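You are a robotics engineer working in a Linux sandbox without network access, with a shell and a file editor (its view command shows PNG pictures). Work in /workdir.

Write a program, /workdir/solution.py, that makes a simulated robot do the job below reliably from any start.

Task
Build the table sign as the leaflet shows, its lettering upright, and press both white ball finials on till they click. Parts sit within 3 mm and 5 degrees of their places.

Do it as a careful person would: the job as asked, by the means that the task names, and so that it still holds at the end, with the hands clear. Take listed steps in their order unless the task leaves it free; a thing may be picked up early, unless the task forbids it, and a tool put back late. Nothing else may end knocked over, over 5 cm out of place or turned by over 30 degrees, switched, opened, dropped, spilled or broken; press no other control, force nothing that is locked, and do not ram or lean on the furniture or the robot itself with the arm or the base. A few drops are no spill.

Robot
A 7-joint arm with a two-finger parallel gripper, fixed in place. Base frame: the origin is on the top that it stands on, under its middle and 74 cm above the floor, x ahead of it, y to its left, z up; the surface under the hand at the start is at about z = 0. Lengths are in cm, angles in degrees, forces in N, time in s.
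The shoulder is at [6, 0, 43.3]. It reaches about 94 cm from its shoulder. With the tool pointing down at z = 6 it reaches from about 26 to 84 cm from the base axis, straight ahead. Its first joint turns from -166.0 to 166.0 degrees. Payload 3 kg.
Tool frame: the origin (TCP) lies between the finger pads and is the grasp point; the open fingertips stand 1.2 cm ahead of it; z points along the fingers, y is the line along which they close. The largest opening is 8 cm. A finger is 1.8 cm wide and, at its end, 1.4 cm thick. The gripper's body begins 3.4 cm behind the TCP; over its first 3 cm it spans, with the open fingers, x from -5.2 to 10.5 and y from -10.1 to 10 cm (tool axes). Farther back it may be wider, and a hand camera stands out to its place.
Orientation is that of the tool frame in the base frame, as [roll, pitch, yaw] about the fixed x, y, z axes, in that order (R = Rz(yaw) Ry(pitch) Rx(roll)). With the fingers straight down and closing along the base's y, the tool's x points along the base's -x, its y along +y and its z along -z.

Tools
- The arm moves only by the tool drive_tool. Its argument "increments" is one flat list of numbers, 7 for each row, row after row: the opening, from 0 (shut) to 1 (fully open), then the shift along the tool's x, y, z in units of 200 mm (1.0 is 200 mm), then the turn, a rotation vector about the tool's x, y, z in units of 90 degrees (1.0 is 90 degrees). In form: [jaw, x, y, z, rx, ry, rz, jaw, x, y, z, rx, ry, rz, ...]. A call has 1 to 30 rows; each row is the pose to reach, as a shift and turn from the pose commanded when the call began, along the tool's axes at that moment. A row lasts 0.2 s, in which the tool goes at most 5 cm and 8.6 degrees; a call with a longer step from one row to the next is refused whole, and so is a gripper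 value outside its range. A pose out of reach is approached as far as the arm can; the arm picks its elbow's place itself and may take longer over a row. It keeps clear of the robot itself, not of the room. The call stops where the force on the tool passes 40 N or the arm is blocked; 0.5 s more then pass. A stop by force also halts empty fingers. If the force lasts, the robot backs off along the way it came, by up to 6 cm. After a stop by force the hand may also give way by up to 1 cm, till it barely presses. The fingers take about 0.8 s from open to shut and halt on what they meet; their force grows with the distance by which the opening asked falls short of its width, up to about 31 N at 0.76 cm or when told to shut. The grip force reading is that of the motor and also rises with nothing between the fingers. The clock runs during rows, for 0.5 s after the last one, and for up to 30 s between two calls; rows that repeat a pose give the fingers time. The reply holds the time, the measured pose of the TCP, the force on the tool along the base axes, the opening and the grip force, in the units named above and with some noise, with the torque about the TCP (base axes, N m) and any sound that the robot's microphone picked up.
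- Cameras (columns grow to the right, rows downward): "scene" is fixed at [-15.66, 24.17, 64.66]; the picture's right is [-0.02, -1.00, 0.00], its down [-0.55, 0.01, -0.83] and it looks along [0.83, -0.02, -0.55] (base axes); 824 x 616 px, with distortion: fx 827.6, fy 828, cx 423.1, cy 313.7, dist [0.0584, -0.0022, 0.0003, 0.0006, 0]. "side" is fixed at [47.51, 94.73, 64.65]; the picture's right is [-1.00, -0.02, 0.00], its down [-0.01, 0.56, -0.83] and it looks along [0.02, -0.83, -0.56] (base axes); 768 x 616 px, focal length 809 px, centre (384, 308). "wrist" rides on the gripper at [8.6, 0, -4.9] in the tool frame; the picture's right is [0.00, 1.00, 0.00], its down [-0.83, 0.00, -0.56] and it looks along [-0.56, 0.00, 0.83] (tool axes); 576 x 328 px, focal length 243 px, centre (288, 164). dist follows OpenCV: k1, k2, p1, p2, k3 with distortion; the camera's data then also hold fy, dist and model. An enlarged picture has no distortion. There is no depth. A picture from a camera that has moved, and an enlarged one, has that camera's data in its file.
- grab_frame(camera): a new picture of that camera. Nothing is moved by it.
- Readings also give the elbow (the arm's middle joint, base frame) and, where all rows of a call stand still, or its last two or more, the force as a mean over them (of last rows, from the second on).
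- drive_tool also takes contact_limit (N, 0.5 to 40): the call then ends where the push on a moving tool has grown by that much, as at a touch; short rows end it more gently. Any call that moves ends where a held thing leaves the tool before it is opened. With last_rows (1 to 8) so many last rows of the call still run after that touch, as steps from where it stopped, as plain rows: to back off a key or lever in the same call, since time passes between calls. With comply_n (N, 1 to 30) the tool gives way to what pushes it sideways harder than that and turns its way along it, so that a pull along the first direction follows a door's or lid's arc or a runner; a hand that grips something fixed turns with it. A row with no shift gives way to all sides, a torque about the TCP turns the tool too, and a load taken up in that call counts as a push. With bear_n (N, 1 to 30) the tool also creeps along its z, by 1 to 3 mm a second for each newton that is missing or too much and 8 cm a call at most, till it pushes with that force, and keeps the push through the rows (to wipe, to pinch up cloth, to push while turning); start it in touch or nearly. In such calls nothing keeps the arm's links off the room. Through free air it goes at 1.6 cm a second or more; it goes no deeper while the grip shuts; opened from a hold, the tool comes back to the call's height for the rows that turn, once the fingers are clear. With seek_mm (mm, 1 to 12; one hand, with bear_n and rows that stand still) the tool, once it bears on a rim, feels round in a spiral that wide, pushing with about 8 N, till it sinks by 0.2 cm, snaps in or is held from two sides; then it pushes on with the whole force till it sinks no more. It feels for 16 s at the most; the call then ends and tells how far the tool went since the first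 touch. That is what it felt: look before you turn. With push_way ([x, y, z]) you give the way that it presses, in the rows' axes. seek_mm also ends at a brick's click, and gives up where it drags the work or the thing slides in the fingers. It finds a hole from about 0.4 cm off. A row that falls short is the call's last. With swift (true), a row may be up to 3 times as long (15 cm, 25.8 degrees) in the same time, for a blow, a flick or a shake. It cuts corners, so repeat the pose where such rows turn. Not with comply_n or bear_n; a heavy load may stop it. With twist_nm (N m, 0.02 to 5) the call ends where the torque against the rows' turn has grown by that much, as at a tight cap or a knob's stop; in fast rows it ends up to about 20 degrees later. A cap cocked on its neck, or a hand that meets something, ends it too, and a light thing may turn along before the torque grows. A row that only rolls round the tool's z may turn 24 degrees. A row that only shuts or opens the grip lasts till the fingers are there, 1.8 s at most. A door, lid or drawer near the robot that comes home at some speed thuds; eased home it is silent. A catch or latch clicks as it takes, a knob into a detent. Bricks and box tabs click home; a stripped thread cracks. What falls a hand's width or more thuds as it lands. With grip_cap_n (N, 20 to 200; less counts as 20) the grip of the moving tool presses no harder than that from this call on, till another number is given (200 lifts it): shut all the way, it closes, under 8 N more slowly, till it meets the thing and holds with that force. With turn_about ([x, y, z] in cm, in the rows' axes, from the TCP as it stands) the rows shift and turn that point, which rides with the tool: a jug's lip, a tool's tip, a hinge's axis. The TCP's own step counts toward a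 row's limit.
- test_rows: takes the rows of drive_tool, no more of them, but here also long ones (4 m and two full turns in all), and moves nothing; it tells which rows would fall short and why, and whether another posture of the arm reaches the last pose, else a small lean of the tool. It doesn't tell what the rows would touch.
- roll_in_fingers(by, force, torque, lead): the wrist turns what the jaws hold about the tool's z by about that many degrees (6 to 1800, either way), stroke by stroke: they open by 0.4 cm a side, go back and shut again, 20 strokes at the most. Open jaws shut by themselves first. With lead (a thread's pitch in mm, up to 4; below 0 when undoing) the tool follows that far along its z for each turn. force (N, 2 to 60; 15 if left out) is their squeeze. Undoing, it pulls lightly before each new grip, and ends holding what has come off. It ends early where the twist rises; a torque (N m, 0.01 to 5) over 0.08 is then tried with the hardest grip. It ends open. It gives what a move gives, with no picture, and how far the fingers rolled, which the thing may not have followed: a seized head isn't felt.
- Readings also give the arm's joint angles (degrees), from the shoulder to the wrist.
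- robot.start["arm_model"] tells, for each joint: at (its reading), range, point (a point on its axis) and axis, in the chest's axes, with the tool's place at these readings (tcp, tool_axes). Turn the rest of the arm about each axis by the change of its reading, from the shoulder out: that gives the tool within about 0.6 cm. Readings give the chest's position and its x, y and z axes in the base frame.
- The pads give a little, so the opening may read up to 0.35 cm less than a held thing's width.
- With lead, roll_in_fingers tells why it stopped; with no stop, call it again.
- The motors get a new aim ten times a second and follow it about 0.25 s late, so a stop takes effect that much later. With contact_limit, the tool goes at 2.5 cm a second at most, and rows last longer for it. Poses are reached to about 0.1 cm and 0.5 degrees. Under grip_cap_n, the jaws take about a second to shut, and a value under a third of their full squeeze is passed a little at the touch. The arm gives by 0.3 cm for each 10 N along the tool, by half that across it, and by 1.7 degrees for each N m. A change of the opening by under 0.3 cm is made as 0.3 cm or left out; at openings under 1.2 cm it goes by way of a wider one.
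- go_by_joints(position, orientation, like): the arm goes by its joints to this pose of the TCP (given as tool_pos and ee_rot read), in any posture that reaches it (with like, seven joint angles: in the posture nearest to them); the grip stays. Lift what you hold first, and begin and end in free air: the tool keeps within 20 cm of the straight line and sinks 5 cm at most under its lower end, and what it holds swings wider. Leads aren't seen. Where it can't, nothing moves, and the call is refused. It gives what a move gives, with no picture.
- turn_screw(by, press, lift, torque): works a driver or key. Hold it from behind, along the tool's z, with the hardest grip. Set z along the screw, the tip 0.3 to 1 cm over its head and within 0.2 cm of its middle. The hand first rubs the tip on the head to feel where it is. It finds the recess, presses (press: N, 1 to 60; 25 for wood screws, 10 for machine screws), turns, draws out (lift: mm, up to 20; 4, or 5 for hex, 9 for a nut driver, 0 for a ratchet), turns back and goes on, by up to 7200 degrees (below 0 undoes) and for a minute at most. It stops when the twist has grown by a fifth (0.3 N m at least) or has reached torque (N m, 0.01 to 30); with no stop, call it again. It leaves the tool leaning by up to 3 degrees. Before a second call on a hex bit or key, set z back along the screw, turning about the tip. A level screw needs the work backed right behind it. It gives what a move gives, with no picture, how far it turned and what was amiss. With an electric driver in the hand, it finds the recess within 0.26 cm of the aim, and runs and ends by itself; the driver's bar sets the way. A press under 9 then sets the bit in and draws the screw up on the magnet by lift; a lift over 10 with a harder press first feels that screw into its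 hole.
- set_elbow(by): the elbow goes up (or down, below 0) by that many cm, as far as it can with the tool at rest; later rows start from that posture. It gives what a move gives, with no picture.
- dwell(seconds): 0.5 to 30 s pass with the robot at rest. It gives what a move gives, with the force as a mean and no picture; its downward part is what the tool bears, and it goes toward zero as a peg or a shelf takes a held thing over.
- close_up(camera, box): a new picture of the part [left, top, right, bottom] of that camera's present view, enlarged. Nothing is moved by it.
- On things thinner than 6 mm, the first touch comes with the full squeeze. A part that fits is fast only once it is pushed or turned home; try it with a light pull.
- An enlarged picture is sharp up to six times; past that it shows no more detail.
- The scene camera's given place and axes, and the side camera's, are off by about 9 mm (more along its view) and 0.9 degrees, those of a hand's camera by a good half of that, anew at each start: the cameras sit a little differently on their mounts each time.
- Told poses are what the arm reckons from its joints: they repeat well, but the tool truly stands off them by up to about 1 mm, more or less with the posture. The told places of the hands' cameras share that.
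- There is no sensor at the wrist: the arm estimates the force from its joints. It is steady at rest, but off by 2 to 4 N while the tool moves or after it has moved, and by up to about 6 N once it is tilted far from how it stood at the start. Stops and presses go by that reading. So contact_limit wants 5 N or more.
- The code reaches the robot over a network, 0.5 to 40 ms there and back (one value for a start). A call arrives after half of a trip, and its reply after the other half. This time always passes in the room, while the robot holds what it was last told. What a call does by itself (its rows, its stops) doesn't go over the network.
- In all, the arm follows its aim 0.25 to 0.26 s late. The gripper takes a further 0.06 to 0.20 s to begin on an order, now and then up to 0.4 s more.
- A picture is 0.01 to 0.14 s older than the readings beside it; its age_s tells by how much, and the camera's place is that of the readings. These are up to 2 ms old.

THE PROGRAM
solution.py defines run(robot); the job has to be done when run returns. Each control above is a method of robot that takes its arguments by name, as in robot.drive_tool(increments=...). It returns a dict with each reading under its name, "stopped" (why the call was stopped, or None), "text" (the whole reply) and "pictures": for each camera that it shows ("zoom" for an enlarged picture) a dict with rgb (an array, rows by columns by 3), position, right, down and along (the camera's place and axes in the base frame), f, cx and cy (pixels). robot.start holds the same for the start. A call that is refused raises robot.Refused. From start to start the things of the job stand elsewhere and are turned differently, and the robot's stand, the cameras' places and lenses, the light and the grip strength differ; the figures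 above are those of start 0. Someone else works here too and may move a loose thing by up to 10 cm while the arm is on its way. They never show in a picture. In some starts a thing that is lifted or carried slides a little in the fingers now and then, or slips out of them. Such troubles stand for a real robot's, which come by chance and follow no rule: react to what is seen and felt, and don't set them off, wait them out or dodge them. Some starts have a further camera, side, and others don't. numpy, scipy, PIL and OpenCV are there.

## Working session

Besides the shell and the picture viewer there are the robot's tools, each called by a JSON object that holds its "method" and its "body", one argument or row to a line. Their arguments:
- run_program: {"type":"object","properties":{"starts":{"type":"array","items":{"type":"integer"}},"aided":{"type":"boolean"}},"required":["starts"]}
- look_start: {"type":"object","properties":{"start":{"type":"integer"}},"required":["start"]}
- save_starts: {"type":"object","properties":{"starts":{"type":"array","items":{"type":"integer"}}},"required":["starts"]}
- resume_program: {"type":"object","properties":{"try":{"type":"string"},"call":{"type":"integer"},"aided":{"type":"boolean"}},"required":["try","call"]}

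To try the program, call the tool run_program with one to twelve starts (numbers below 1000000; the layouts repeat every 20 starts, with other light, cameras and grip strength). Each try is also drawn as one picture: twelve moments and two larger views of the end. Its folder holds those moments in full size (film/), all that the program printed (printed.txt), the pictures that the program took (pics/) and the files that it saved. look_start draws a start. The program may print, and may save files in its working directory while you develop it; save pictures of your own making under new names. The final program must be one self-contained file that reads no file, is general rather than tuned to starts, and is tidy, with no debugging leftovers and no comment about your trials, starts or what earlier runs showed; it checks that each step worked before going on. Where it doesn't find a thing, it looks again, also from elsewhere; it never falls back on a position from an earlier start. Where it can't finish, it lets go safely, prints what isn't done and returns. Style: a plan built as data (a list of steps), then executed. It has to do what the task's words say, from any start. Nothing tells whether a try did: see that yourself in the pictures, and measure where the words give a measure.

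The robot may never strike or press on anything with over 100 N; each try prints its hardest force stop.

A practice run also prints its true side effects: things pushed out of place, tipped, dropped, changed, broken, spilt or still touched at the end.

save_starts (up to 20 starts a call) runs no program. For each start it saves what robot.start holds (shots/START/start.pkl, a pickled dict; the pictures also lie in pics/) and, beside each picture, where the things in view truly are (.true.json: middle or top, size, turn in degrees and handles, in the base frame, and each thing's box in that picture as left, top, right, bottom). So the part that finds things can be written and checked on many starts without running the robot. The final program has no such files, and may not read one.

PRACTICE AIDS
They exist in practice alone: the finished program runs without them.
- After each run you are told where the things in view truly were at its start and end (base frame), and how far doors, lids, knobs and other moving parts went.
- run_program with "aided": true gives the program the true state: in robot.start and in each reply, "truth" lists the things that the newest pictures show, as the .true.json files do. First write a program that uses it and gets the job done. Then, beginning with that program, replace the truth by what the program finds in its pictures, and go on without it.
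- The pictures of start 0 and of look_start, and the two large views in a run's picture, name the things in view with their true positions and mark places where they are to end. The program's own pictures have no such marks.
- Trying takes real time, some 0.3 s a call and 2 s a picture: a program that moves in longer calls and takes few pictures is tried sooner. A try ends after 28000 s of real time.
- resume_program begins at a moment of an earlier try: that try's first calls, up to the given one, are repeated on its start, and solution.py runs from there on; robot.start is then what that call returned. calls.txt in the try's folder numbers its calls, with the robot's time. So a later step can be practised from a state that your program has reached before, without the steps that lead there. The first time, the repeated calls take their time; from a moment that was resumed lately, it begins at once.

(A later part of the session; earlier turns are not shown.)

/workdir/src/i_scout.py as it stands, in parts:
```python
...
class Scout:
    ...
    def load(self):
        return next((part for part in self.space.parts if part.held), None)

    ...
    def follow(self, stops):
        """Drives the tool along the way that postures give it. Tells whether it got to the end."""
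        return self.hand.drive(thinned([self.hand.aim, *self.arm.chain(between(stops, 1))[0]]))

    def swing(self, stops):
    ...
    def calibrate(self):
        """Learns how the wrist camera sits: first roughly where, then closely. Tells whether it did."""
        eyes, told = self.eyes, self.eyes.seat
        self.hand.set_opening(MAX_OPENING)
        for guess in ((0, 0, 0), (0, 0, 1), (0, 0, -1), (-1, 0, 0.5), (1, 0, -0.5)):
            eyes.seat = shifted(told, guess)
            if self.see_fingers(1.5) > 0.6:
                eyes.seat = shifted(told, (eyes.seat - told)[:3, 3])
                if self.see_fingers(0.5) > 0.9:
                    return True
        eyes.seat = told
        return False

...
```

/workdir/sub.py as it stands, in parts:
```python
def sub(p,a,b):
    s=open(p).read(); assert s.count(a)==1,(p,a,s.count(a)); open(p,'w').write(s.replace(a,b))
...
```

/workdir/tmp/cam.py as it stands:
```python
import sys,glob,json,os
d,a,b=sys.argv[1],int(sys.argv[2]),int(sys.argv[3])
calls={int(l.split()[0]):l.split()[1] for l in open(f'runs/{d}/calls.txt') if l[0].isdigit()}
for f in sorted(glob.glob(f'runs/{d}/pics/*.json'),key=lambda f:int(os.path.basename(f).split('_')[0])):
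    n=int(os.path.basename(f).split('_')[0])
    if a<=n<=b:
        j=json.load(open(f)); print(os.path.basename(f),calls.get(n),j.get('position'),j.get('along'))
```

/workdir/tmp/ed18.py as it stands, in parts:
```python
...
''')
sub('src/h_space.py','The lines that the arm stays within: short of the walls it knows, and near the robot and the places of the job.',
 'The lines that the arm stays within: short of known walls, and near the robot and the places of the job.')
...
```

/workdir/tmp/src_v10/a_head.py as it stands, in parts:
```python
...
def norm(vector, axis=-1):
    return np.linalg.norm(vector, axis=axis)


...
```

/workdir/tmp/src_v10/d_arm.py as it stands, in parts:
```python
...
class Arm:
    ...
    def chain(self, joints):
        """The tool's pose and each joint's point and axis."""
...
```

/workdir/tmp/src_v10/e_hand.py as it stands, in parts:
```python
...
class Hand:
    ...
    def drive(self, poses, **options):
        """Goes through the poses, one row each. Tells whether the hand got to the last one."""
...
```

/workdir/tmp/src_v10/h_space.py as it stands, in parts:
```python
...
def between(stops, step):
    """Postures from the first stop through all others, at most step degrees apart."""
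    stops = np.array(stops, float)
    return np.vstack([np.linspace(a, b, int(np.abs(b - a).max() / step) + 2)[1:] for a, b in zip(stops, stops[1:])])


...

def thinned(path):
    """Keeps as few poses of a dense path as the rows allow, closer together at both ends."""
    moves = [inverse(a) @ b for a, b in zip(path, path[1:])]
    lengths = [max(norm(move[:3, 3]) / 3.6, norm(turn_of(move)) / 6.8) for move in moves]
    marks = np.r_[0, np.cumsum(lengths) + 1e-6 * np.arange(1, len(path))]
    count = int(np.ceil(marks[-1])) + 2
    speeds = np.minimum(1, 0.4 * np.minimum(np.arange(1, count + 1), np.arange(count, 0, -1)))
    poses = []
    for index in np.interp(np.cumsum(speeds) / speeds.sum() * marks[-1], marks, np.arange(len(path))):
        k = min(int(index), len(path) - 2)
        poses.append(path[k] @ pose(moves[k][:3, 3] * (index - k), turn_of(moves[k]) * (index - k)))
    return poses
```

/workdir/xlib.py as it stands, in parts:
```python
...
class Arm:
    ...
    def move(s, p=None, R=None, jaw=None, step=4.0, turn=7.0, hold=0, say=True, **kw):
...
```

View /workdir/runs/053_start611/film.png

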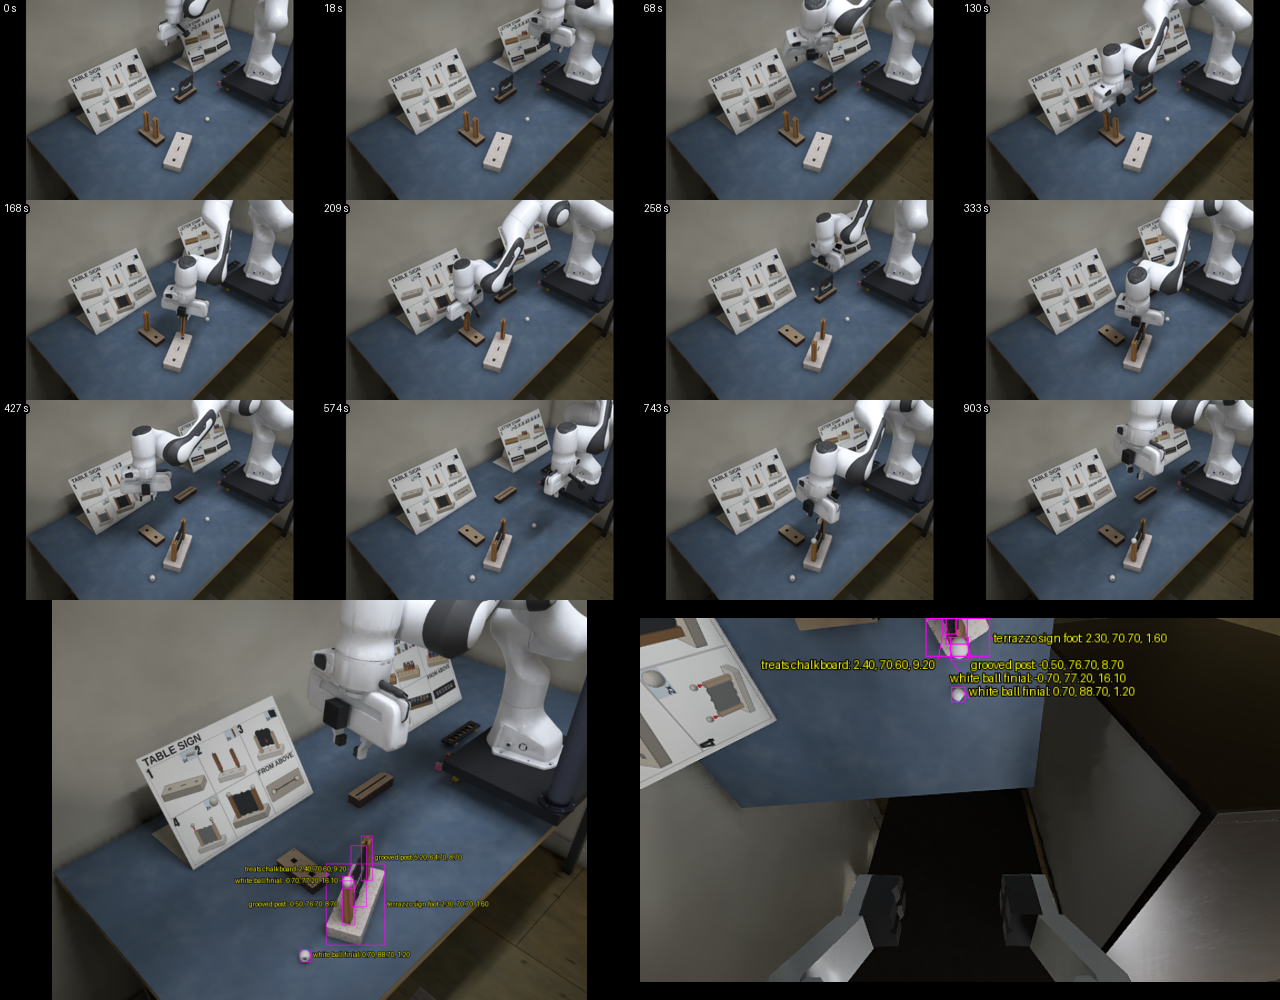

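```bash
cd /workdir && sed -i 's/if self.see_fingers(0.5) > 0.9:/if self.see_fingers(0.5) > 0.88:/' src/i_scout.py; python3 tmp/cam.py 053_start611 245 470 | awk '{print $1,$3,$4,$5}' | uniq -f1 | tr '\n' ';'; cat tmp/slips.py
```

```text
251_zoom.json [44.61, 42.64, 10.99];260_zoom.json [44.73, 42.9, 9.87];275_wrist.json [15.69, 56.99, 49.75];276_zoom.json [15.69, 56.99, 49.76];283_zoom.json [14.68, 64.93, 33.6];290_zoom.json [5.67, 61.58, 33.57];298_zoom.json [21.97, 71.11, 33.57];307_zoom.json [9.16, 38.93, 15.26];319_wrist.json [6.02, 34.34, 49.84];328_zoom.json [28.18, 30.31, 33.61];335_zoom.json [-3.07, 66.79, 33.59];347_zoom.json [-4.39, 33.83, 33.81];356_zoom.json [7.58, 36.31, 15.27];364_zoom.json [7.79, 36.25, 14.29];379_wrist.json [3.64, 37.61, 49.75];387_zoom.json [21.86, 63.46, 33.6];396_zoom.json [-16.93, 45.11, 33.76];403_zoom.json [4.16, 28.08, 33.82];412_zoom.json [5.37, 53.52, 10.99];420_zoom.json [5.55, 53.63, 9.99];433_zoom.json [-1.59, 67.75, 25.12];437_zoom.json [-1.67, 67.73, 22.07];454_zoom.json [-1.58, 67.83, 25.71];import glob,re
for f in sorted(glob.glob('runs/0[0-9][0-9]_*/debug.txt')):
    if f[5:8] not in ('028','029','036','038','042','045','047'): continue
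    L=open(f).read().splitlines(); name=''
    ok='Not done' not in open(f.replace('debug','printed')).read()
    for i,l in enumerate(L):
        if l.startswith('best grip'): name=l.split()[2]
        if l.startswith('room for'): name='finial'
        if 'held thing left' in l or (l.startswith('TROUBLE') and ('slid' in l or 'come up' in l)):
            m=re.match(r'   t ([\d.]+) p (\[.*?\])',l)
            ex=next((x for x in L[i:] if x.startswith('EXAMINED') and float(x.split()[3])>0.6),'')
            print(f[5:17],'ok ' if ok else 'BAD',name,m[2] if m else l[8:45],'|',ex[9:62])
```

```bash
cd /workdir && python3 tmp/slips.py | grep -v 'slid far\|come up'
```

```text
029_start222 BAD finial [45.39, -22.83, 21.59] | finial q 0.83 [ 45.85 -27.78   1.05] lean 122 [(58, 6
029_start225 ok  post [20.35, 77.52, 17.89] | post q 0.95 [12.25 77.14  2.36] lean 103 [(77, 370), 
029_start225 ok  post [11.34, 76.89, 21.33] | post q 0.89 [12.59 79.9   2.01] lean 102 [(78, 357), 
029_start225 ok  post [11.68, 33.14, 17.04] | post q 0.94 [11.36 34.97  0.96] lean 90 [(90, 388), (
036_start222 BAD post [57.54, -20.24, 17.39] | post q 0.91 [ 66.99 -22.93   0.95] lean 90 [(90, 373)
036_start432 ok  post [7.12, 64.86, 32.25] | post q 0.91 [ 7.95 61.63  4.24] lean 90 [(90, 137), (
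036_start432 ok  finial [26.35, 62.9, 20.97] | finial q 0.85 [-1.61 77.36  1.1 ] lean 122 [(57, 77),
036_start432 ok  finial [-1.82, 37.38, 21.0] | finial q 0.88 [ 3.48 47.53  0.92] lean 146 [(146, 147
036_start500 BAD post [73.59, 35.93, 17.78] | post q 0.89 [73.69 35.93  7.96] lean 0 [(0, 339)] 
036_start500 BAD board [52.69, 6.73, 27.96] | board q 0.85 [46.7  13.12  1.98] lean 92 [(92, 660)] 
036_start506 ok  finial [28.53, 31.31, 6.68] | finial q 0.80 [31.39 31.74  1.14] lean 89 [(49, 31), 
036_start511 ok  finial [14.97, 70.21, 21.82] | finial q 0.87 [27.24 52.98  1.19] lean 4 [(50, 35), (
036_start511 ok  finial [14.2, 61.08, 21.48] | finial q 0.81 [23.04 65.86  0.96] lean 101 [(54, 46),
038_start536 BAD post [15.41, 72.5, 17.94] | post q 0.92 [ 6.86 70.97  2.18] lean 100 [(80, 353), 
038_start536 BAD post [15.42, 72.46, 19.7] | post q 0.92 [ 6.86 70.97  2.18] lean 100 [(80, 353), 
038_start536 BAD post [3.3, 67.98, 6.68] | post q 0.91 [ 7.4  70.69  2.25] lean 100 [(100, 564)]
042_start541 ok  post [66.62, 35.92, 17.52] | post q 0.85 [66.61 36.01  7.95] lean 0 [(0, 322)] 
042_start546 BAD finial [52.81, 17.86, 21.73] | finial q 0.93 [60.91 17.37  1.13] lean 101 [(79, 55),
042_start549 ok  post [49.88, 17.89, 34.19] | post q 0.89 [47.88 17.53  2.85] lean 70 [(110, 339), 
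042_start549 ok  post [34.29, 31.17, 6.49] | post q 0.91 [36.48 35.26  0.69] lean 90 [(90, 579)] 
042_start550 ok  finial [14.11, 52.69, 21.73] | finial q 0.83 [12.32 51.27  1.08] lean 101 [(47, 31),
042_start550 ok  finial [24.27, 39.08, 21.31] | finial q 0.93 [32.68 48.16  1.11] lean 88 [(50, 40), 
045_start552 BAD finial [34.26, 37.11, 21.7] | finial q 0.94 [20.4  17.3   1.19] lean 1 [(178, 42), 
045_start553 ok  post [21.68, 72.54, 17.68] | post q 0.88 [21.75 72.48  7.94] lean 0 [(0, 346)] 
045_start556 BAD finial [17.34, 54.59, 21.44] | 
045_start560 ok  post [59.2, 35.84, 32.97] | post q 0.92 [51.54 40.17  0.75] lean 90 [(90, 357), (
045_start560 ok  post [38.68, 28.36, 32.44] | post q 0.94 [35.8  21.34  0.83] lean 90 [(90, 362), (
047_start570 ok  post [10.3, 52.14, 32.76] | post q 0.94 [ 2.99 53.06  0.7 ] lean 90 [(90, 381), (
047_start570 ok  post [15.24, 62.37, 20.52] | post q 0.89 [15.19 62.44  7.84] lean 0 [(0, 363)] 
047_start574 ok  post [21.74, 77.45, 18.02] | post q 0.92 [21.77 77.54  7.9 ] lean 0 [(0, 355)] 
047_start574 ok  post [21.78, 77.52, 17.72] | post q 0.89 [21.74 77.55  7.88] lean 0 [(0, 330)] 
047_start579 ok  post [10.16, 56.65, 31.8] | post q 0.87 [ 4.97 61.78  0.82] lean 90 [(90, 246), (
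```

```bash
cd /workdir && cat > tmp/ed23.py <<'EOF'
from sub import *
sub('src/h_space.py','''def thinned(path):
    """Keeps as few poses of a dense path as the rows allow, closer together at both ends."""''','''def thinned(path, step):
    """Keeps poses of a dense path about a step apart, closer together in turns and at both ends."""''')
sub('src/h_space.py','norm(move[:3, 3]) / 3.6','norm(move[:3, 3]) / step')
sub('src/i_scout.py','''        """Drives the tool along the way that postures give it. Tells whether it got to the end."""
        return self.hand.drive(thinned([self.hand.aim, *self.arm.chain(between(stops, 1))[0]]))
''','''        """Drives the tool along the way that postures give it, gently with a load. Tells whether it got there."""
        path = [self.hand.aim, *self.arm.chain(between(stops, 1))[0]]
        return self.hand.drive(thinned(path, 1.2 if self.load() else 3.6))
''')
EOF
PYTHONPATH=. python3 tmp/ed23.py && sed -i 's/\[0\]\])$/[0]], 1.2)/' x9.py && ./build.sh
```

```text
(no output)
```

{"method": "run_program", "body": {
  "starts": [602,611,587,583,556,552],
  "aided": true
}}

```text
start 602: the program ran to its end; ended at 691 s after 469 calls; force stops 0; side effects: none; picture: runs/056_start602/film.png
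truly, at the start (base frame, cm): terrazzo sign foot middle [42.1, -17.1, 1.6], turned -22.0 degrees; grooved post middle [57.5, -20.3, 8.0], turned -90.0 degrees; grooved post middle [57.5, -26.7, 8.0], turned -90.0 degrees; treats chalkboard middle [22.0, -32.5, 7.2], turned 180.0 degrees; white ball finial middle [10.9, -29.5, 1.1], turned 143.0 degrees; white ball finial middle [26.5, -10.5, 1.1], turned 149.0 degrees; pink letter block middle [-1.0, -25.3, 1.5], turned 180.0 degrees; red letter block middle [-7.0, -25.7, 1.5], turned 0.0 degrees; yellow letter block middle [-0.5, -18.5, 1.5], turned -90.0 degrees; leaflet middle [-21.0, -54.4, 13.3], turned 180.0 degrees
truly, at the end (base frame, cm): terrazzo sign foot middle [42.1, -17.1, 1.6], turned -22.0 degrees; grooved post middle [35.9, -14.6, 8.7], turned 157.0 degrees; grooved post middle [48.2, -19.6, 8.7], turned -22.0 degrees; treats chalkboard middle [42.1, -17.1, 9.2], turned 158.0 degrees; white ball finial middle [35.4, -14.4, 16.1], turned 173.0 degrees; white ball finial middle [48.7, -19.8, 16.1], turned -113.0 degrees
The sign is built.

start 611: the program ran to its end; ended at 877 s after 643 calls; force stops 0; side effects: none; picture: runs/056_start611/film.png
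truly, at the start (base frame, cm): terrazzo sign foot middle [2.3, 70.7, 1.6], turned 115.0 degrees; grooved post middle [15.3, 72.5, 8.0], turned 0.0 degrees; grooved post middle [21.7, 72.5, 8.0], turned 0.0 degrees; treats chalkboard middle [27.5, 37.0, 7.2], turned -90.0 degrees; white ball finial middle [36.7, 38.2, 1.1], turned -58.0 degrees; white ball finial middle [6.1, 44.2, 1.1], turned -39.0 degrees; pink letter block middle [20.3, 14.0, 1.5], turned -90.0 degrees; leaflet middle [48.8, 70.0, 13.3], turned -89.0 degrees
truly, at the end (base frame, cm): terrazzo sign foot middle [2.3, 70.7, 1.6], turned 115.0 degrees; grooved post middle [-0.5, 76.7, 8.7], turned 115.0 degrees; grooved post middle [5.1, 64.7, 8.7], turned -65.0 degrees; treats chalkboard middle [2.3, 70.7, 9.2], turned -65.0 degrees; white ball finial middle [-0.7, 77.2, 16.1], turned -127.0 degrees; white ball finial middle [5.4, 64.3, 16.1], turned -17.0 degrees
Setback while trying to stand the second post in the foot: the post has slid far in the fingers.
Setback while trying to slide the board down the grooves: the board does not go in.
The sign is built.

start 587: the program ran to its end; ended at 1962 s after 1091 calls; force stops 0; side effects: none; picture: runs/056_start587/film.png
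truly, at the start (base frame, cm): terrazzo sign foot middle [23.8, -61.1, 1.6], turned 30.0 degrees; grooved post middle [36.9, -65.6, 8.0], turned -135.0 degrees; grooved post middle [32.4, -70.2, 8.0], turned -135.0 degrees; treats chalkboard middle [3.2, -49.2, 7.2], turned 135.0 degrees; white ball finial middle [6.0, -28.6, 1.1], turned 75.0 degrees; white ball finial middle [32.5, -45.0, 1.1], turned 171.0 degrees; yellow letter block middle [-2.8, -23.3, 1.5], turned -135.0 degrees; pink letter block middle [-8.0, -27.8, 1.5], turned 135.0 degrees; purple letter block middle [-7.6, -19.2, 1.5], turned 135.0 degrees; red letter block middle [-12.5, -23.8, 1.5], turned -45.0 degrees; leaflet middle [6.4, -83.3, 13.3], turned 135.0 degrees
truly, at the end (base frame, cm): terrazzo sign foot middle [23.8, -61.2, 1.6], turned 30.0 degrees; grooved post middle [29.5, -57.8, 8.7], turned 32.0 degrees; grooved post middle [18.0, -64.5, 8.7], turned -150.0 degrees; treats chalkboard middle [23.8, -61.2, 9.2], turned -149.0 degrees; white ball finial middle [17.6, -64.8, 16.1], turned 30.0 degrees; white ball finial middle [29.9, -57.5, 16.1], turned 80.0 degrees; leaflet middle [6.4, -83.3, 13.3], turned 135.0 degrees
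Setback while trying to put the second finial on: the finial is not in the fingers.
Setback while trying to put the second finial on: the finial is not in the fingers.
Setback while trying to put the second finial on: the finial is not in the fingers.
Setback while trying to put the second finial on: the finial is not in the fingers.
Setback while trying to put the second finial on: the finial is not in the fingers.
Setback while trying to put the second finial on: the finial is not in the fingers.
Setback while trying to put the second finial on: the finial is not in the fingers.
Setback while trying to put the second finial on: the finial is not in the fingers.
The sign is built.

start 583: the program ran to its end; ended at 902 s after 551 calls; force stops 0; side effects: none; picture: runs/056_start583/film.png
truly, at the start (base frame, cm): terrazzo sign foot middle [30.7, 64.5, 1.6], turned 93.0 degrees; grooved post middle [15.3, 67.5, 8.0], turned 0.0 degrees; grooved post middle [21.7, 67.5, 8.0], turned 0.0 degrees; treats chalkboard middle [27.5, 32.0, 7.2], turned -90.0 degrees; white ball finial middle [14.3, 40.9, 1.1], turned -5.0 degrees; white ball finial middle [22.1, 47.6, 1.1], turned -110.0 degrees
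truly, at the end (base frame, cm): terrazzo sign foot middle [30.7, 64.5, 1.6], turned 93.0 degrees; grooved post middle [30.3, 71.1, 8.7], turned 92.0 degrees; grooved post middle [31.1, 57.8, 8.7], turned -86.0 degrees; treats chalkboard middle [30.7, 64.5, 9.2], turned -87.0 degrees; white ball finial middle [30.3, 71.6, 16.1], turned -60.0 degrees; white ball finial middle [31.1, 57.3, 16.1], turned -103.0 degrees; leaflet middle [49.3, 66.7, 13.3], turned -92.0 degrees
Setback while trying to put the second finial on: the finial is not in the fingers.
The sign is built.

start 556: the program ran to its end; ended at 609 s after 420 calls; force stops 0; side effects: none; picture: runs/056_start556/film.png
truly, at the start (base frame, cm): terrazzo sign foot middle [25.0, 56.6, 1.6], turned -158.0 degrees; grooved post middle [15.3, 72.5, 8.0], turned 0.0 degrees; grooved post middle [21.7, 72.5, 8.0], turned 0.0 degrees; treats chalkboard middle [27.5, 37.0, 7.2], turned -90.0 degrees; white ball finial middle [4.5, 61.0, 1.1], turned 61.0 degrees; white ball finial middle [10.1, 46.5, 1.1], turned -44.0 degrees
truly, at the end (base frame, cm): terrazzo sign foot middle [25.0, 56.7, 1.6], turned -158.0 degrees; grooved post middle [18.8, 54.2, 8.7], turned -158.0 degrees; grooved post middle [31.2, 59.1, 8.7], turned 21.0 degrees; treats chalkboard middle [25.1, 56.7, 9.2], turned -158.0 degrees; white ball finial middle [18.4, 54.0, 16.1], turned 129.0 degrees; white ball finial middle [31.7, 59.3, 16.1], turned 1.0 degrees; leaflet middle [49.5, 65.4, 13.3], turned -94.0 degrees
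Setback while trying to put the first finial on: the finial is not in the fingers.
The sign is built.

start 552: the program ran to its end; ended at 1069 s after 711 calls; force stops 0; side effects: none; picture: runs/056_start552/film.png
truly, at the start (base frame, cm): terrazzo sign foot middle [8.1, 58.8, 1.6], turned 175.0 degrees; grooved post middle [15.3, 72.5, 8.0], turned 0.0 degrees; grooved post middle [21.7, 72.5, 8.0], turned 0.0 degrees; treats chalkboard middle [27.5, 37.0, 7.2], turned -90.0 degrees; white ball finial middle [38.3, 27.7, 1.1], turned -143.0 degrees; white ball finial middle [28.4, 64.8, 1.1], turned -31.0 degrees; pink letter block middle [20.3, 14.0, 1.5], turned -90.0 degrees; yellow letter block middle [13.5, 14.5, 1.5], turned 0.0 degrees
truly, at the end (base frame, cm): terrazzo sign foot middle [8.1, 58.8, 1.6], turned 175.0 degrees; grooved post middle [14.7, 58.3, 8.7], turned -5.0 degrees; grooved post middle [1.5, 59.4, 8.7], turned 175.0 degrees; treats chalkboard middle [8.2, 58.8, 9.2], turned 175.0 degrees; white ball finial middle [1.0, 59.4, 16.1], turned 67.0 degrees; white ball finial middle [15.2, 58.2, 16.1], turned 144.0 degrees; leaflet middle [49.5, 60.7, 13.3], turned -94.0 degrees
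Setback while trying to slide the board down the grooves: the board does not go in.
Setback while trying to put the second finial on: the finial is not in the fingers.
The sign is built.
```

```bash
cd /workdir && cat dbg.sh && ./dbg.sh 056_start611 | head -150
```

```text
#!/bin/bash
grep -v '^   t.*\] $' runs/$1/debug.txt | grep -v '^route' | sed "s/the force on the tool changed by as much as was asked; the commanded pose now lies on the row's line, as far along as the tool got/contact/" | cut -c1-${2:-220}
spot foot ([1.58, 68.39, 0.0], [0.0, 0.0, 116.0]) 0.78
mount q 0.968 n 296 [ 8.169  0.354 -5.256] [-0.05  0.35  0.42]
mount q 0.965 n 296 [ 8.172  0.317 -5.258] [-0.15  0.36  0.27]
spot foot ([2.38, 70.39, 0.0], [0.0, 0.0, 116.0]) 0.76
fit ['foot']  q 1.00 [0.03 0.17 0.  ] [ 0.  -0.  -1.1] -> ([2.41, 70.56, 0.0], [-0.0, -0.0, 114.9]) n217 L8
spot rack ([18.38, 71.99, 0.0], [0.0, 0.0, 0.0]) 0.71
fit ['rack', 'post', 'post']  q 0.89 [ 0.18  0.19 -0.01] [-0.   0.  -0.3] -> ([18.56, 72.18, -0.01], [-0.0, 0.0, -0.3]) n687 L9
fit ['post']  q 0.86 [ 0.02  0.02 -0.  ] [-0.  -0.  -0.1] -> ([15.38, 72.21, 0.69], [-0.0, 0.0, -0.4]) n336 L9
fit ['post']  q 0.71 [ 0.02  0.01 -0.  ] [ 0.  -0.  -0.2] -> ([15.38, 72.21, 0.69], [0.0, 0.0, 179.6]) n336 L9
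fit ['post']  q 0.92 [-0.01  0.   -0.  ] [0.  0.  0.1] -> ([21.76, 72.17, 0.69], [0.0, 0.0, -0.2]) n255 L9
fit ['post']  q 0.77 [-0.01 -0.   -0.  ] [0.  0.  0.1] -> ([21.76, 72.17, 0.69], [0.0, -0.0, 179.8]) n280 L9
spot easel ([27.18, 36.79, 0.0], [0.0, 0.0, 90.0]) 0.67
fit ['easel', 'board']  q 0.87 [ 0.13 -0.   -0.  ] [-0.   0.  -0.3] -> ([27.31, 36.78, -0.0], [-0.0, 0.0, 89.7]) n595 L10
fit ['leaflet']  q 0.91 [-0.47 -0.14  0.  ] [ 0.  -0.   0.6] -> ([48.71, 69.65, 0.0], [0.0, 0.0, -89.4]) n206 L12
fit ['leaflet']  q 0.84 [ 1.91 -2.85 -0.  ] [-0.  -0.  -0.8] -> ([51.09, 71.84, -0.0], [-0.0, -0.0, -90.8]) n19 L12
fit ['leaflet']  q 0.26 [0.25 0.42 0.  ] [-0.  0. -1.] -> ([49.43, 80.01, 0.0], [-0.0, 0.0, -94.0]) n123 L12
fit ['leaflet']  q 0.26 [-0.44  0.87 -0.  ] [ 0.   0.  -0.5] -> ([-6.56, 81.16, -0.0], [0.0, 0.0, -90.5]) n216 L12
===== find the finials [('foot', [2.3, 70.7, 1.6], 115.0, 0), ('post', [15.3, 72.5, 8.0], 0.0, 0), ('post', [21.7, 72.5, 8.0], 0.0, 0), ('board', [27.5, 37.0, 7.2], -90.0, 0), ('inial', [36.7, 38.2, 1.1], -58.0, 0), ('in
spot finial ([5.73, 44.49, 0.0], [0.0, 0.0, 0.0]) 0.78
fit ['finial']  q 0.98 [ 0.2  -0.01 -0.  ] [-0.  0. -0.] -> ([5.93, 44.47, -0.0], [-0.0, 0.0, -0.0]) n56 L14
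spot finial ([36.73, 37.99, 0.0], [0.0, 0.0, 0.0]) 0.82
fit ['finial']  q 0.99 [-0.28 -0.07 -0.  ] [ 0. -0.  0.] -> ([36.45, 37.92, -0.0], [0.0, -0.0, 0.0]) n40 L16
===== find the wall behind the table [('foot', [2.3, 70.7, 1.6], 115.0, 0), ('post', [15.3, 72.5, 8.0], 0.0, 0), ('post', [21.7, 72.5, 8.0], 0.0, 0), ('board', [27.5, 37.0, 7.2], -90.0, 0), ('inial', [36.7, 38.2, 1.1], -
BY JOINTS [ 39. -42. -36. 151. -21.  77.  20.] [ -0. -34.   0. 151.   0.  73.   0.]
fit ['leaflet']  q 1.00 [-0.02 -0.14 -0.  ] [ 0.  -0.  -0.5] -> ([49.16, -5.96, -0.0], [0.0, -0.0, -90.5]) n139 L17
fit ['leaflet']  q 0.44 [ 0.71 -0.44  0.  ] [ 0.  -0.  -0.8] -> ([62.49, -32.15, 0.0], [0.0, -0.0, -36.8]) n66 L17
fit ['leaflet']  q 0.19 [ 1.23 -0.27 -0.  ] [ 0.  -0.   0.2] -> ([58.81, -29.18, -0.0], [0.0, -0.0, -35.8]) n54 L17
fit ['leaflet']  q 0.34 [-0.06  0.39 -0.  ] [-0.  -0.  -0.5] -> ([49.12, -11.73, -0.0], [0.0, -0.0, -90.5]) n110 L17
wall 40.8 44.8 [array([30., -2.]), array([ 31., -78.])]
===== keep the finials within reach [('foot', [2.3, 70.7, 1.6], 115.0, 0), ('post', [15.3, 72.5, 8.0], 0.0, 0), ('post', [21.7, 72.5, 8.0], 0.0, 0), ('board', [27.5, 37.0, 7.2], -90.0, 0), ('inial', [36.7, 38.2, 1.1], -5
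room for ball ([5.93, 44.47, -0.0], [-0.0, 0.0, -0.0]) 2.60108766138749 2.60108766138749
room for ball ([36.45, 37.92, -0.0], [0.0, -0.0, 0.0]) 1.657663284226639 1.3169526365276316
===== stand the first post in the foot [('foot', [2.3, 70.7, 1.6], 115.0, 0), ('post', [15.3, 72.5, 8.0], 0.0, 0), ('post', [21.7, 72.5, 8.0], 0.0, 0), ('board', [27.5, 37.0, 7.2], -90.0, 0), ('inial', [36.7, 38.2, 1.1],
best grip post 3.9 ([0.0, -0.0, 12.1], [180.0, -0.0, 0.0])
elbow 0.9 0.9
fit ['post']  q 0.83 [-0.07  0.32 -0.04] [0.  0.  0.3] -> ([21.69, 72.48, 0.65], [0.0, 0.0, 0.1]) n321 L19
fit ['post']  q 0.86 [-0.01  0.   -0.02] [ 0.   0.  -0.1] -> ([21.68, 72.48, 0.63], [0.0, 0.0, -0.0]) n124 L19
fit ['post']  q 0.59 [-0.02  0.   -0.01] [-0.   0.  -0.1] -> ([21.67, 72.49, 0.64], [0.0, 0.0, 180.0]) n126 L19
fit ['post'] held q 0.92 [-0.1  -0.05  0.11] [0.3 0.  0.2] -> ([21.58, 72.48, 5.53], [0.1, -0.0, -0.2]) n353 L22
TRUTH [('post', [15.3, 72.5, 8.0], 0.0, 0), ('post', [21.7, 72.5, 13.0], 0.0, 0)]
fit ['post'] held q 0.87 [-0.04  0.01  0.01] [-0.  -0.2 -0.1] -> ([5.16, 64.57, 19.91], [0.1, 0.2, -65.2]) n355 L25
TRUTH [('post', [15.3, 72.5, 8.0], 0.0, 0), ('post', [5.3, 64.5, 27.4], -65.0, 0)]
fit ['foot']  q 1.00 [-0.11  0.08  0.  ] [-0.  -0.  -0.1] -> ([2.3, 70.64, 0.0], [-0.0, -0.0, 114.8]) n167 L26
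TRUTH [('foot', [2.3, 70.7, 1.6], 115.0, 0)]
fit ['post'] held q 0.92 [ 0.01  0.   -0.  ] [-0.   0.2  0. ] -> ([5.02, 64.64, 4.56], [-0.1, 0.1, -65.2]) n355 L29
TRUTH [('post', [15.3, 72.5, 8.0], 0.0, 0), ('post', [5.1, 64.6, 12.0], -65.0, 0)]
fit ['foot']  q 1.00 [ 0.02 -0.01 -0.  ] [ 0.  0. -0.] -> ([2.31, 70.63, 0.0], [-0.0, -0.0, 114.8]) n120 L30
TRUTH [('foot', [2.3, 70.7, 1.6], 115.0, 0)]
lower to 2.4 free True left [-0.04 -0.    2.32] [-0.1  0.  -0.1]
lower to 2.05 free True left [-0.01 -0.    2.14] [-0.1  0.  -0.1]
lower to 1.3 free True left [0.   0.04 1.32] [-0.1  0.1 -0.1]
   t 193.9 p [5.2, 64.53, 13.46] F [-1.3, 1.8, 1.9] w 1.76 q [72, 44, 19, 103, -22, 37, -10] ["stopped in row 8: contact"]
lower to -0.8 free False left [ 0.04  0.05 -0.16] [ 0.   0.  -0.1]
stroke [ 0.   -0.01 -0.01] 5.3 0
stroke [ 0.    0.01 -0.01] 7.5 0
stroke [ 0.    0.03 -0.01] 11.5 0
stroke [ 0.    0.05 -0.01] 15.9 0
eased [ 0.04 -0.03  0.  ] -0.1 0
fit ['post']  q 0.90 [ 0.03  0.04 -0.13] [-0.   0.  -0.1] -> ([5.13, 64.64, 1.27], [-0.0, 0.0, -65.3]) n196 L31
TRUTH [('post', [15.3, 72.5, 8.0], 0.0, 0), ('post', [5.2, 64.7, 8.7], -65.0, 0)]
===== stand the second post in the foot [('foot', [2.3, 70.7, 1.6], 115.0, 0), ('post', [15.3, 72.5, 8.0], 0.0, 0), ('post', [5.2, 64.7, 8.7], -65.0, 0), ('board', [27.5, 37.0, 7.2], -90.0, 0), ('inial', [36.7, 38.2, 1.1
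best grip post 4.6 ([0.0, 0.0, 12.1], [0.0, 180.0, 0.0])
elbow 0.9 0.9
fit ['post']  q 0.85 [-0.19  0.27 -0.03] [-0.   0.   0.2] -> ([15.17, 72.47, 0.66], [-0.0, 0.0, -0.0]) n320 L33
fit ['post']  q 0.81 [ 0.01  0.   -0.01] [-0.   0.  -0.1] -> ([15.18, 72.47, 0.65], [-0.0, 0.0, -0.1]) n121 L33
fit ['post']  q 0.63 [ 0.04  0.   -0.01] [-0.   0.  -0.1] -> ([15.2, 72.47, 0.66], [0.0, 0.0, 179.9]) n119 L33
fit ['post'] held q 0.87 [-0.07  0.1   1.94] [-0.4 -0.1  0.2] -> ([15.23, 72.49, 3.68], [0.0, -0.1, -0.3]) n352 L36
TRUTH [('post', [15.3, 72.5, 11.1], 0.0, 0), ('post', [5.2, 64.7, 8.7], -65.0, 0)]
TROUBLE the post has slid far in the fingers [('foot', [2.3, 70.7, 1.6], 115.0, 0), ('post', [15.3, 72.5, 11.1], 0.0, 0), ('post', [5.2, 64.7, 8.7], -65.0, 0), ('board', [27.5, 37.0, 7.2], -90.0, 0), ('inial', [36.7, 38.
fit ['post']  q 0.61 [ 0.15 -0.08 -0.06] [-0.1  0.  -0.7] -> ([15.32, 72.39, 0.6], [-0.1, 0.0, -0.7]) n809 L39
fit ['post']  q 0.89 [ 0.    0.02 -0.01] [ 0. -0. -0.] -> ([15.33, 72.41, 0.59], [-0.1, 0.0, -0.7]) n305 L39
fit ['post']  q 0.82 [-0.18  0.23 -0.  ] [0. 0. 0.] -> ([15.14, 72.62, 0.6], [-0.1, 0.0, -0.7]) n271 L39
fit ['post']  q 0.89 [-0.34 -0.   -0.01] [-0. -0.  0.] -> ([14.98, 72.39, 0.6], [-0.1, 0.0, -0.7]) n232 L39
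fit ['post']  q 0.88 [ 0.01  0.01 -0.01] [-0.  -0.1  0.7] -> ([15.33, 72.4, 0.59], [-0.1, -0.1, -0.0]) n809 L39
EXAMINED post q 0.88 [15.32 72.41  7.89] lean 0 [(0, 345)] [('post', [15.3, 72.5, 8.0], 0.0, 0), ('post', [5.2, 64.7, 8.7], -65.0, 0)]
best grip post 7.2 ([0.0, 0.0, 12.1], [0.0, 170.0, 0.0])
elbow 1.0 1.0
fit ['post']  q 0.90 [-0.13  0.07 -0.01] [ 0.   0.  -0.5] -> ([15.2, 72.46, 0.59], [-0.1, -0.1, -0.5]) n327 L41
fit ['post']  q 0.86 [ 0.01 -0.   -0.  ] [0. 0. 0.] -> ([15.2, 72.46, 0.58], [-0.1, -0.1, -0.5]) n120 L41
fit ['post']  q 0.60 [-0.01 -0.   -0.01] [0. 0. 0.] -> ([15.19, 72.46, 0.58], [-0.1, 0.2, 179.5]) n118 L41
fit ['post'] held q 0.89 [ 0.01  0.04 -0.01] [-0.2  0.2  0.1] -> ([15.24, 72.51, 5.55], [0.0, 0.1, -0.6]) n311 L44
TRUTH [('post', [15.3, 72.5, 13.0], 0.0, 0), ('post', [5.2, 64.7, 8.7], -65.0, 0)]
fit ['post'] held q 0.89 [-0.06 -0.01  0.  ] [ 0.  -0.3 -0. ] -> ([-0.6, 76.64, 20.0], [0.2, 0.2, 114.8]) n308 L47
TRUTH [('post', [-0.5, 76.7, 27.4], 115.0, 0), ('post', [5.2, 64.7, 8.7], -65.0, 0)]
fit ['foot', 'post']  q 0.99 [-0.17 -0.06 -0.  ] [-0. -0. -0.] -> ([2.14, 70.58, -0.0], [-0.0, 0.0, 114.8]) n79 L48
TRUTH [('foot', [2.3, 70.7, 1.6], 115.0, 0)]
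fit ['post'] held q 0.89 [ 0.01 -0.01  0.  ] [ 0.   0.1 -0. ] -> ([-0.55, 76.71, 4.47], [-0.0, -0.4, 114.8]) n309 L51
TRUTH [('post', [-0.5, 76.7, 11.9], 115.0, 0), ('post', [5.2, 64.7, 8.7], -65.0, 0)]
fit ['foot', 'post']  q 0.96 [ 0.11  0.01 -0.02] [-0. -0.  0.] -> ([2.25, 70.59, -0.02], [-0.0, 0.0, 114.8]) n77 L52
TRUTH [('foot', [2.3, 70.7, 1.6], 115.0, 0)]
lower to 2.4 free True left [0.05 0.01 2.4 ] [ 0.1  0.  -0. ]
lower to 2.05 free True left [ 0.03 -0.    2.07] [ 0.1  0.  -0. ]
lower to 1.3 free True left [-0.07  0.06  1.36] [ 0.2 -0.2 -0. ]
   t 343.1 p [-0.46, 76.63, 13.35] F [0.8, 2.5, 1.4] w 1.76 q [82, 60, 17, 74, -17, 38, -13] ["stopped in row 8: contact"]
lower to -0.8 free False left [ 0.02  0.08 -0.1 ] [ 0.1 -0.2 -0. ]
stroke [ 0.02 -0.04  0.  ] 4.2 0
stroke [0.   0.04 0.  ] 8.2 0
stroke [ 0.   -0.01 -0.01] 9.1 0
stroke [ 0.    0.01 -0.01] 12.4 0
eased [-0.02 -0.07 -0.02] -0.5 0
fit ['post']  q 0.95 [ 0.04  0.03 -0.1 ] [-0.   0.  -0.3] -> ([-0.5, 76.66, 1.28], [0.0, 0.0, 114.6]) n208 L53
TRUTH [('post', [-0.5, 76.7, 8.7], 115.0, 0), ('post', [5.2, 64.7, 8.7], -65.0, 0)]
===== slide the board down the grooves [('foot', [2.3, 70.7, 1.6], 115.0, 0), ('post', [-0.5, 76.7, 8.7], 115.0, 0), ('post', [5.2, 64.7, 8.7], -65.0, 0), ('board', [27.5, 37.0, 7.2], -90.0, 0), ('inial', [36.7, 38.2, 1.
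best grip board 4.9 ([0.0, 0.0, 4.3], [-0.0, -170.0, -0.0])
elbow 1.3 1.3
fit ['board']  q 0.55 [ 0.13  0.12 -0.  ] [ 0. -0. -1.] -> ([27.43, 36.9, 7.2], [-0.0, 0.0, 88.7]) n331 L54
fit ['board'] held q 0.80 [-0.15  0.04  0.8 ] [ 0.6 -2.1 -0.1] -> ([27.39, 36.86, 11.37], [1.1, -2.2, 88.8]) n387 L58
TRUTH [('board', [27.5, 37.0, 10.1], -91.0, 1)]
fit ['board'] held q 0.87 [-0.   -0.01 -0.02] [-0.1 -0.3  0.2] -> ([2.25, 70.57, 26.4], [0.0, -0.3, 114.5]) n385 L62
TRUTH [('board', [2.3, 70.7, 25.2], -65.0, 2)]
fit ['foot', 'post', 'post']  q 0.89 [-0.01  0.02  0.  ] [ 0. -0.  0.] -> ([2.23, 70.6, -0.02], [0.0, -0.0, 114.9]) n267 L63
TRUTH [('foot', [2.3, 70.7, 1.6], 115.0, 0)]
fit ['board'] held q 0.88 [ 0.01  0.   -0.04] [-0. -0. -0.] -> ([2.26, 70.67, 21.54], [0.4, 0.0, 115.1]) n238 L67
TRUTH [('board', [2.3, 70.8, 20.2], -65.0, 2)]
fit ['foot', 'post', 'post']  q 0.89 [0.02 0.01 0.  ] [ 0.  -0.   0.1] -> ([2.26, 70.62, -0.02], [0.0, -0.0, 114.9]) n257 L68
TRUTH [('foot', [2.3, 70.7, 1.6], 115.0, 0)]
lower to 11.6 free True left [5.000e-02 1.000e-02 1.162e+01] [0.1 0.2 0.1]
lower to 11.25 free True left [-1.000e-02 -1.000e-02  1.119e+01] [0.1 0.2 0.1]
lower to 10.5 free True left [-0.04  0.02 10.5 ] [0.1 0.2 0.1]
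lower to 9.0 free True left [ 0.02 -0.    9.06] [0.1 0.2 0.1]
lower to 7.5 free True left [-0.01  0.03  7.47] [0.1 0.2 0.1]
lower to 6.0 free True left [-0.06 -0.04  5.99] [0.  0.2 0.1]
lower to 4.5 free True left [ 0.03 -0.01  4.54] [0.1 0.2 0.1]
lower to 3.0 free True left [0.02 0.03 3.  ] [0.1 0.2 0.1]
lower to 1.5 free True left [0.02 0.01 1.5 ] [0.1 0.2 0.1]
   t 420.6 p [2.24, 70.95, 15.62] F [2.1, 0.7, 1.1] w 0.29 q [82, 58, 17, 69, -20, 67, -12] ["stopped in row 3: contact"]
lower to -0.8 free False left [0.   0.09 1.44] [0.1 0.2 0.1]
fit ['board'] held q 0.91 [ 0.04 -0.    0.  ] [-0.   0.5  0.1] -> ([2.27, 70.5, 21.43], [-0.7, 0.6, 114.9]) n381 L72
TRUTH [('board', [2.3, 70.6, 20.1], -65.0, 2)]
fit ['foot', 'post', 'post']  q 0.87 [-0.03 -0.01 -0.  ] [ 0. -0.  0.] -> ([2.23, 70.61, -0.02], [0.0, -0.0, 115.0]) n252 L73
TRUTH [('foot', [2.3, 70.7, 1.6], 115.0, 0)]
lower to 11.6 free True left [1.000e-02 2.000e-02 1.158e+01] [-0.1 -0.1  0. ]
lower to 11.25 free True left [1.000e-02 4.000e-02 1.129e+01] [-0.1 -0.1  0. ]
lower to 10.5 free True left [ 1.000e-02 -7.000e-02  1.049e+01] [-0.1 -0.1  0. ]
lower to 9.0 free True left [-0.01  0.01  8.97] [-0.1 -0.1  0. ]
lower to 7.5 free True left [-0.02  0.04  7.48] [-0.2 -0.1  0.1]
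lower to 6.0 free True left [ 0.02 -0.02  6.04] [-0.1 -0.1  0. ]
lower to 4.5 free True left [0.01 0.01 4.47] [-0.1 -0.1  0. ]
lower to 3.0 free True left [ 0.01 -0.    3.03] [-0.2 -0.1  0.1]
lower to 1.5 free True left [-0.03  0.03  1.49] [-0.2 -0.1  0.1]
   t 445.4 p [2.16, 70.84, 15.56] F [2.3, 1.7, 1.3] w 0.29 q [82, 57, 18, 71, -21, 66, -11] ["stopped in row 2: contact"]
lower to -0.8 free False left [-0.04  0.05  1.38] [-0.2 -0.1  0.1]
fit ['board'] held q 0.88 [-0.04 -0.01 -0.  ] [ 0.  -0.6  0. ] -> ([2.23, 70.57, 21.43], [0.7, -0.6, 115.0]) n385 L77
TRUTH [('board', [2.3, 70.7, 20.1], -65.0, 1)]
fit ['foot', 'post', 'post']  q 0.89 [-0.03 -0.02 -0.  ] [ 0. -0.  0.] -> ([2.2, 70.58, -0.02], [0.0, -0.0, 115.0]) n257 L78
TRUTH [('foot', [2.3, 70.7, 1.6], 115.0, 0)]
lower to 11.6 free True left [-0.07  0.03 11.54] [ 0.2 -0.1  0. ]
lower to 11.25 free True left [ 0.02 -0.06 11.29] [ 0.2 -0.1  0. ]
lower to 10.5 free True left [ 4.000e-02 -1.000e-02  1.051e+01] [ 0.2 -0.1  0. ]
lower to 9.0 free True left [0.01 0.02 9.01] [ 0.2 -0.   0. ]
```

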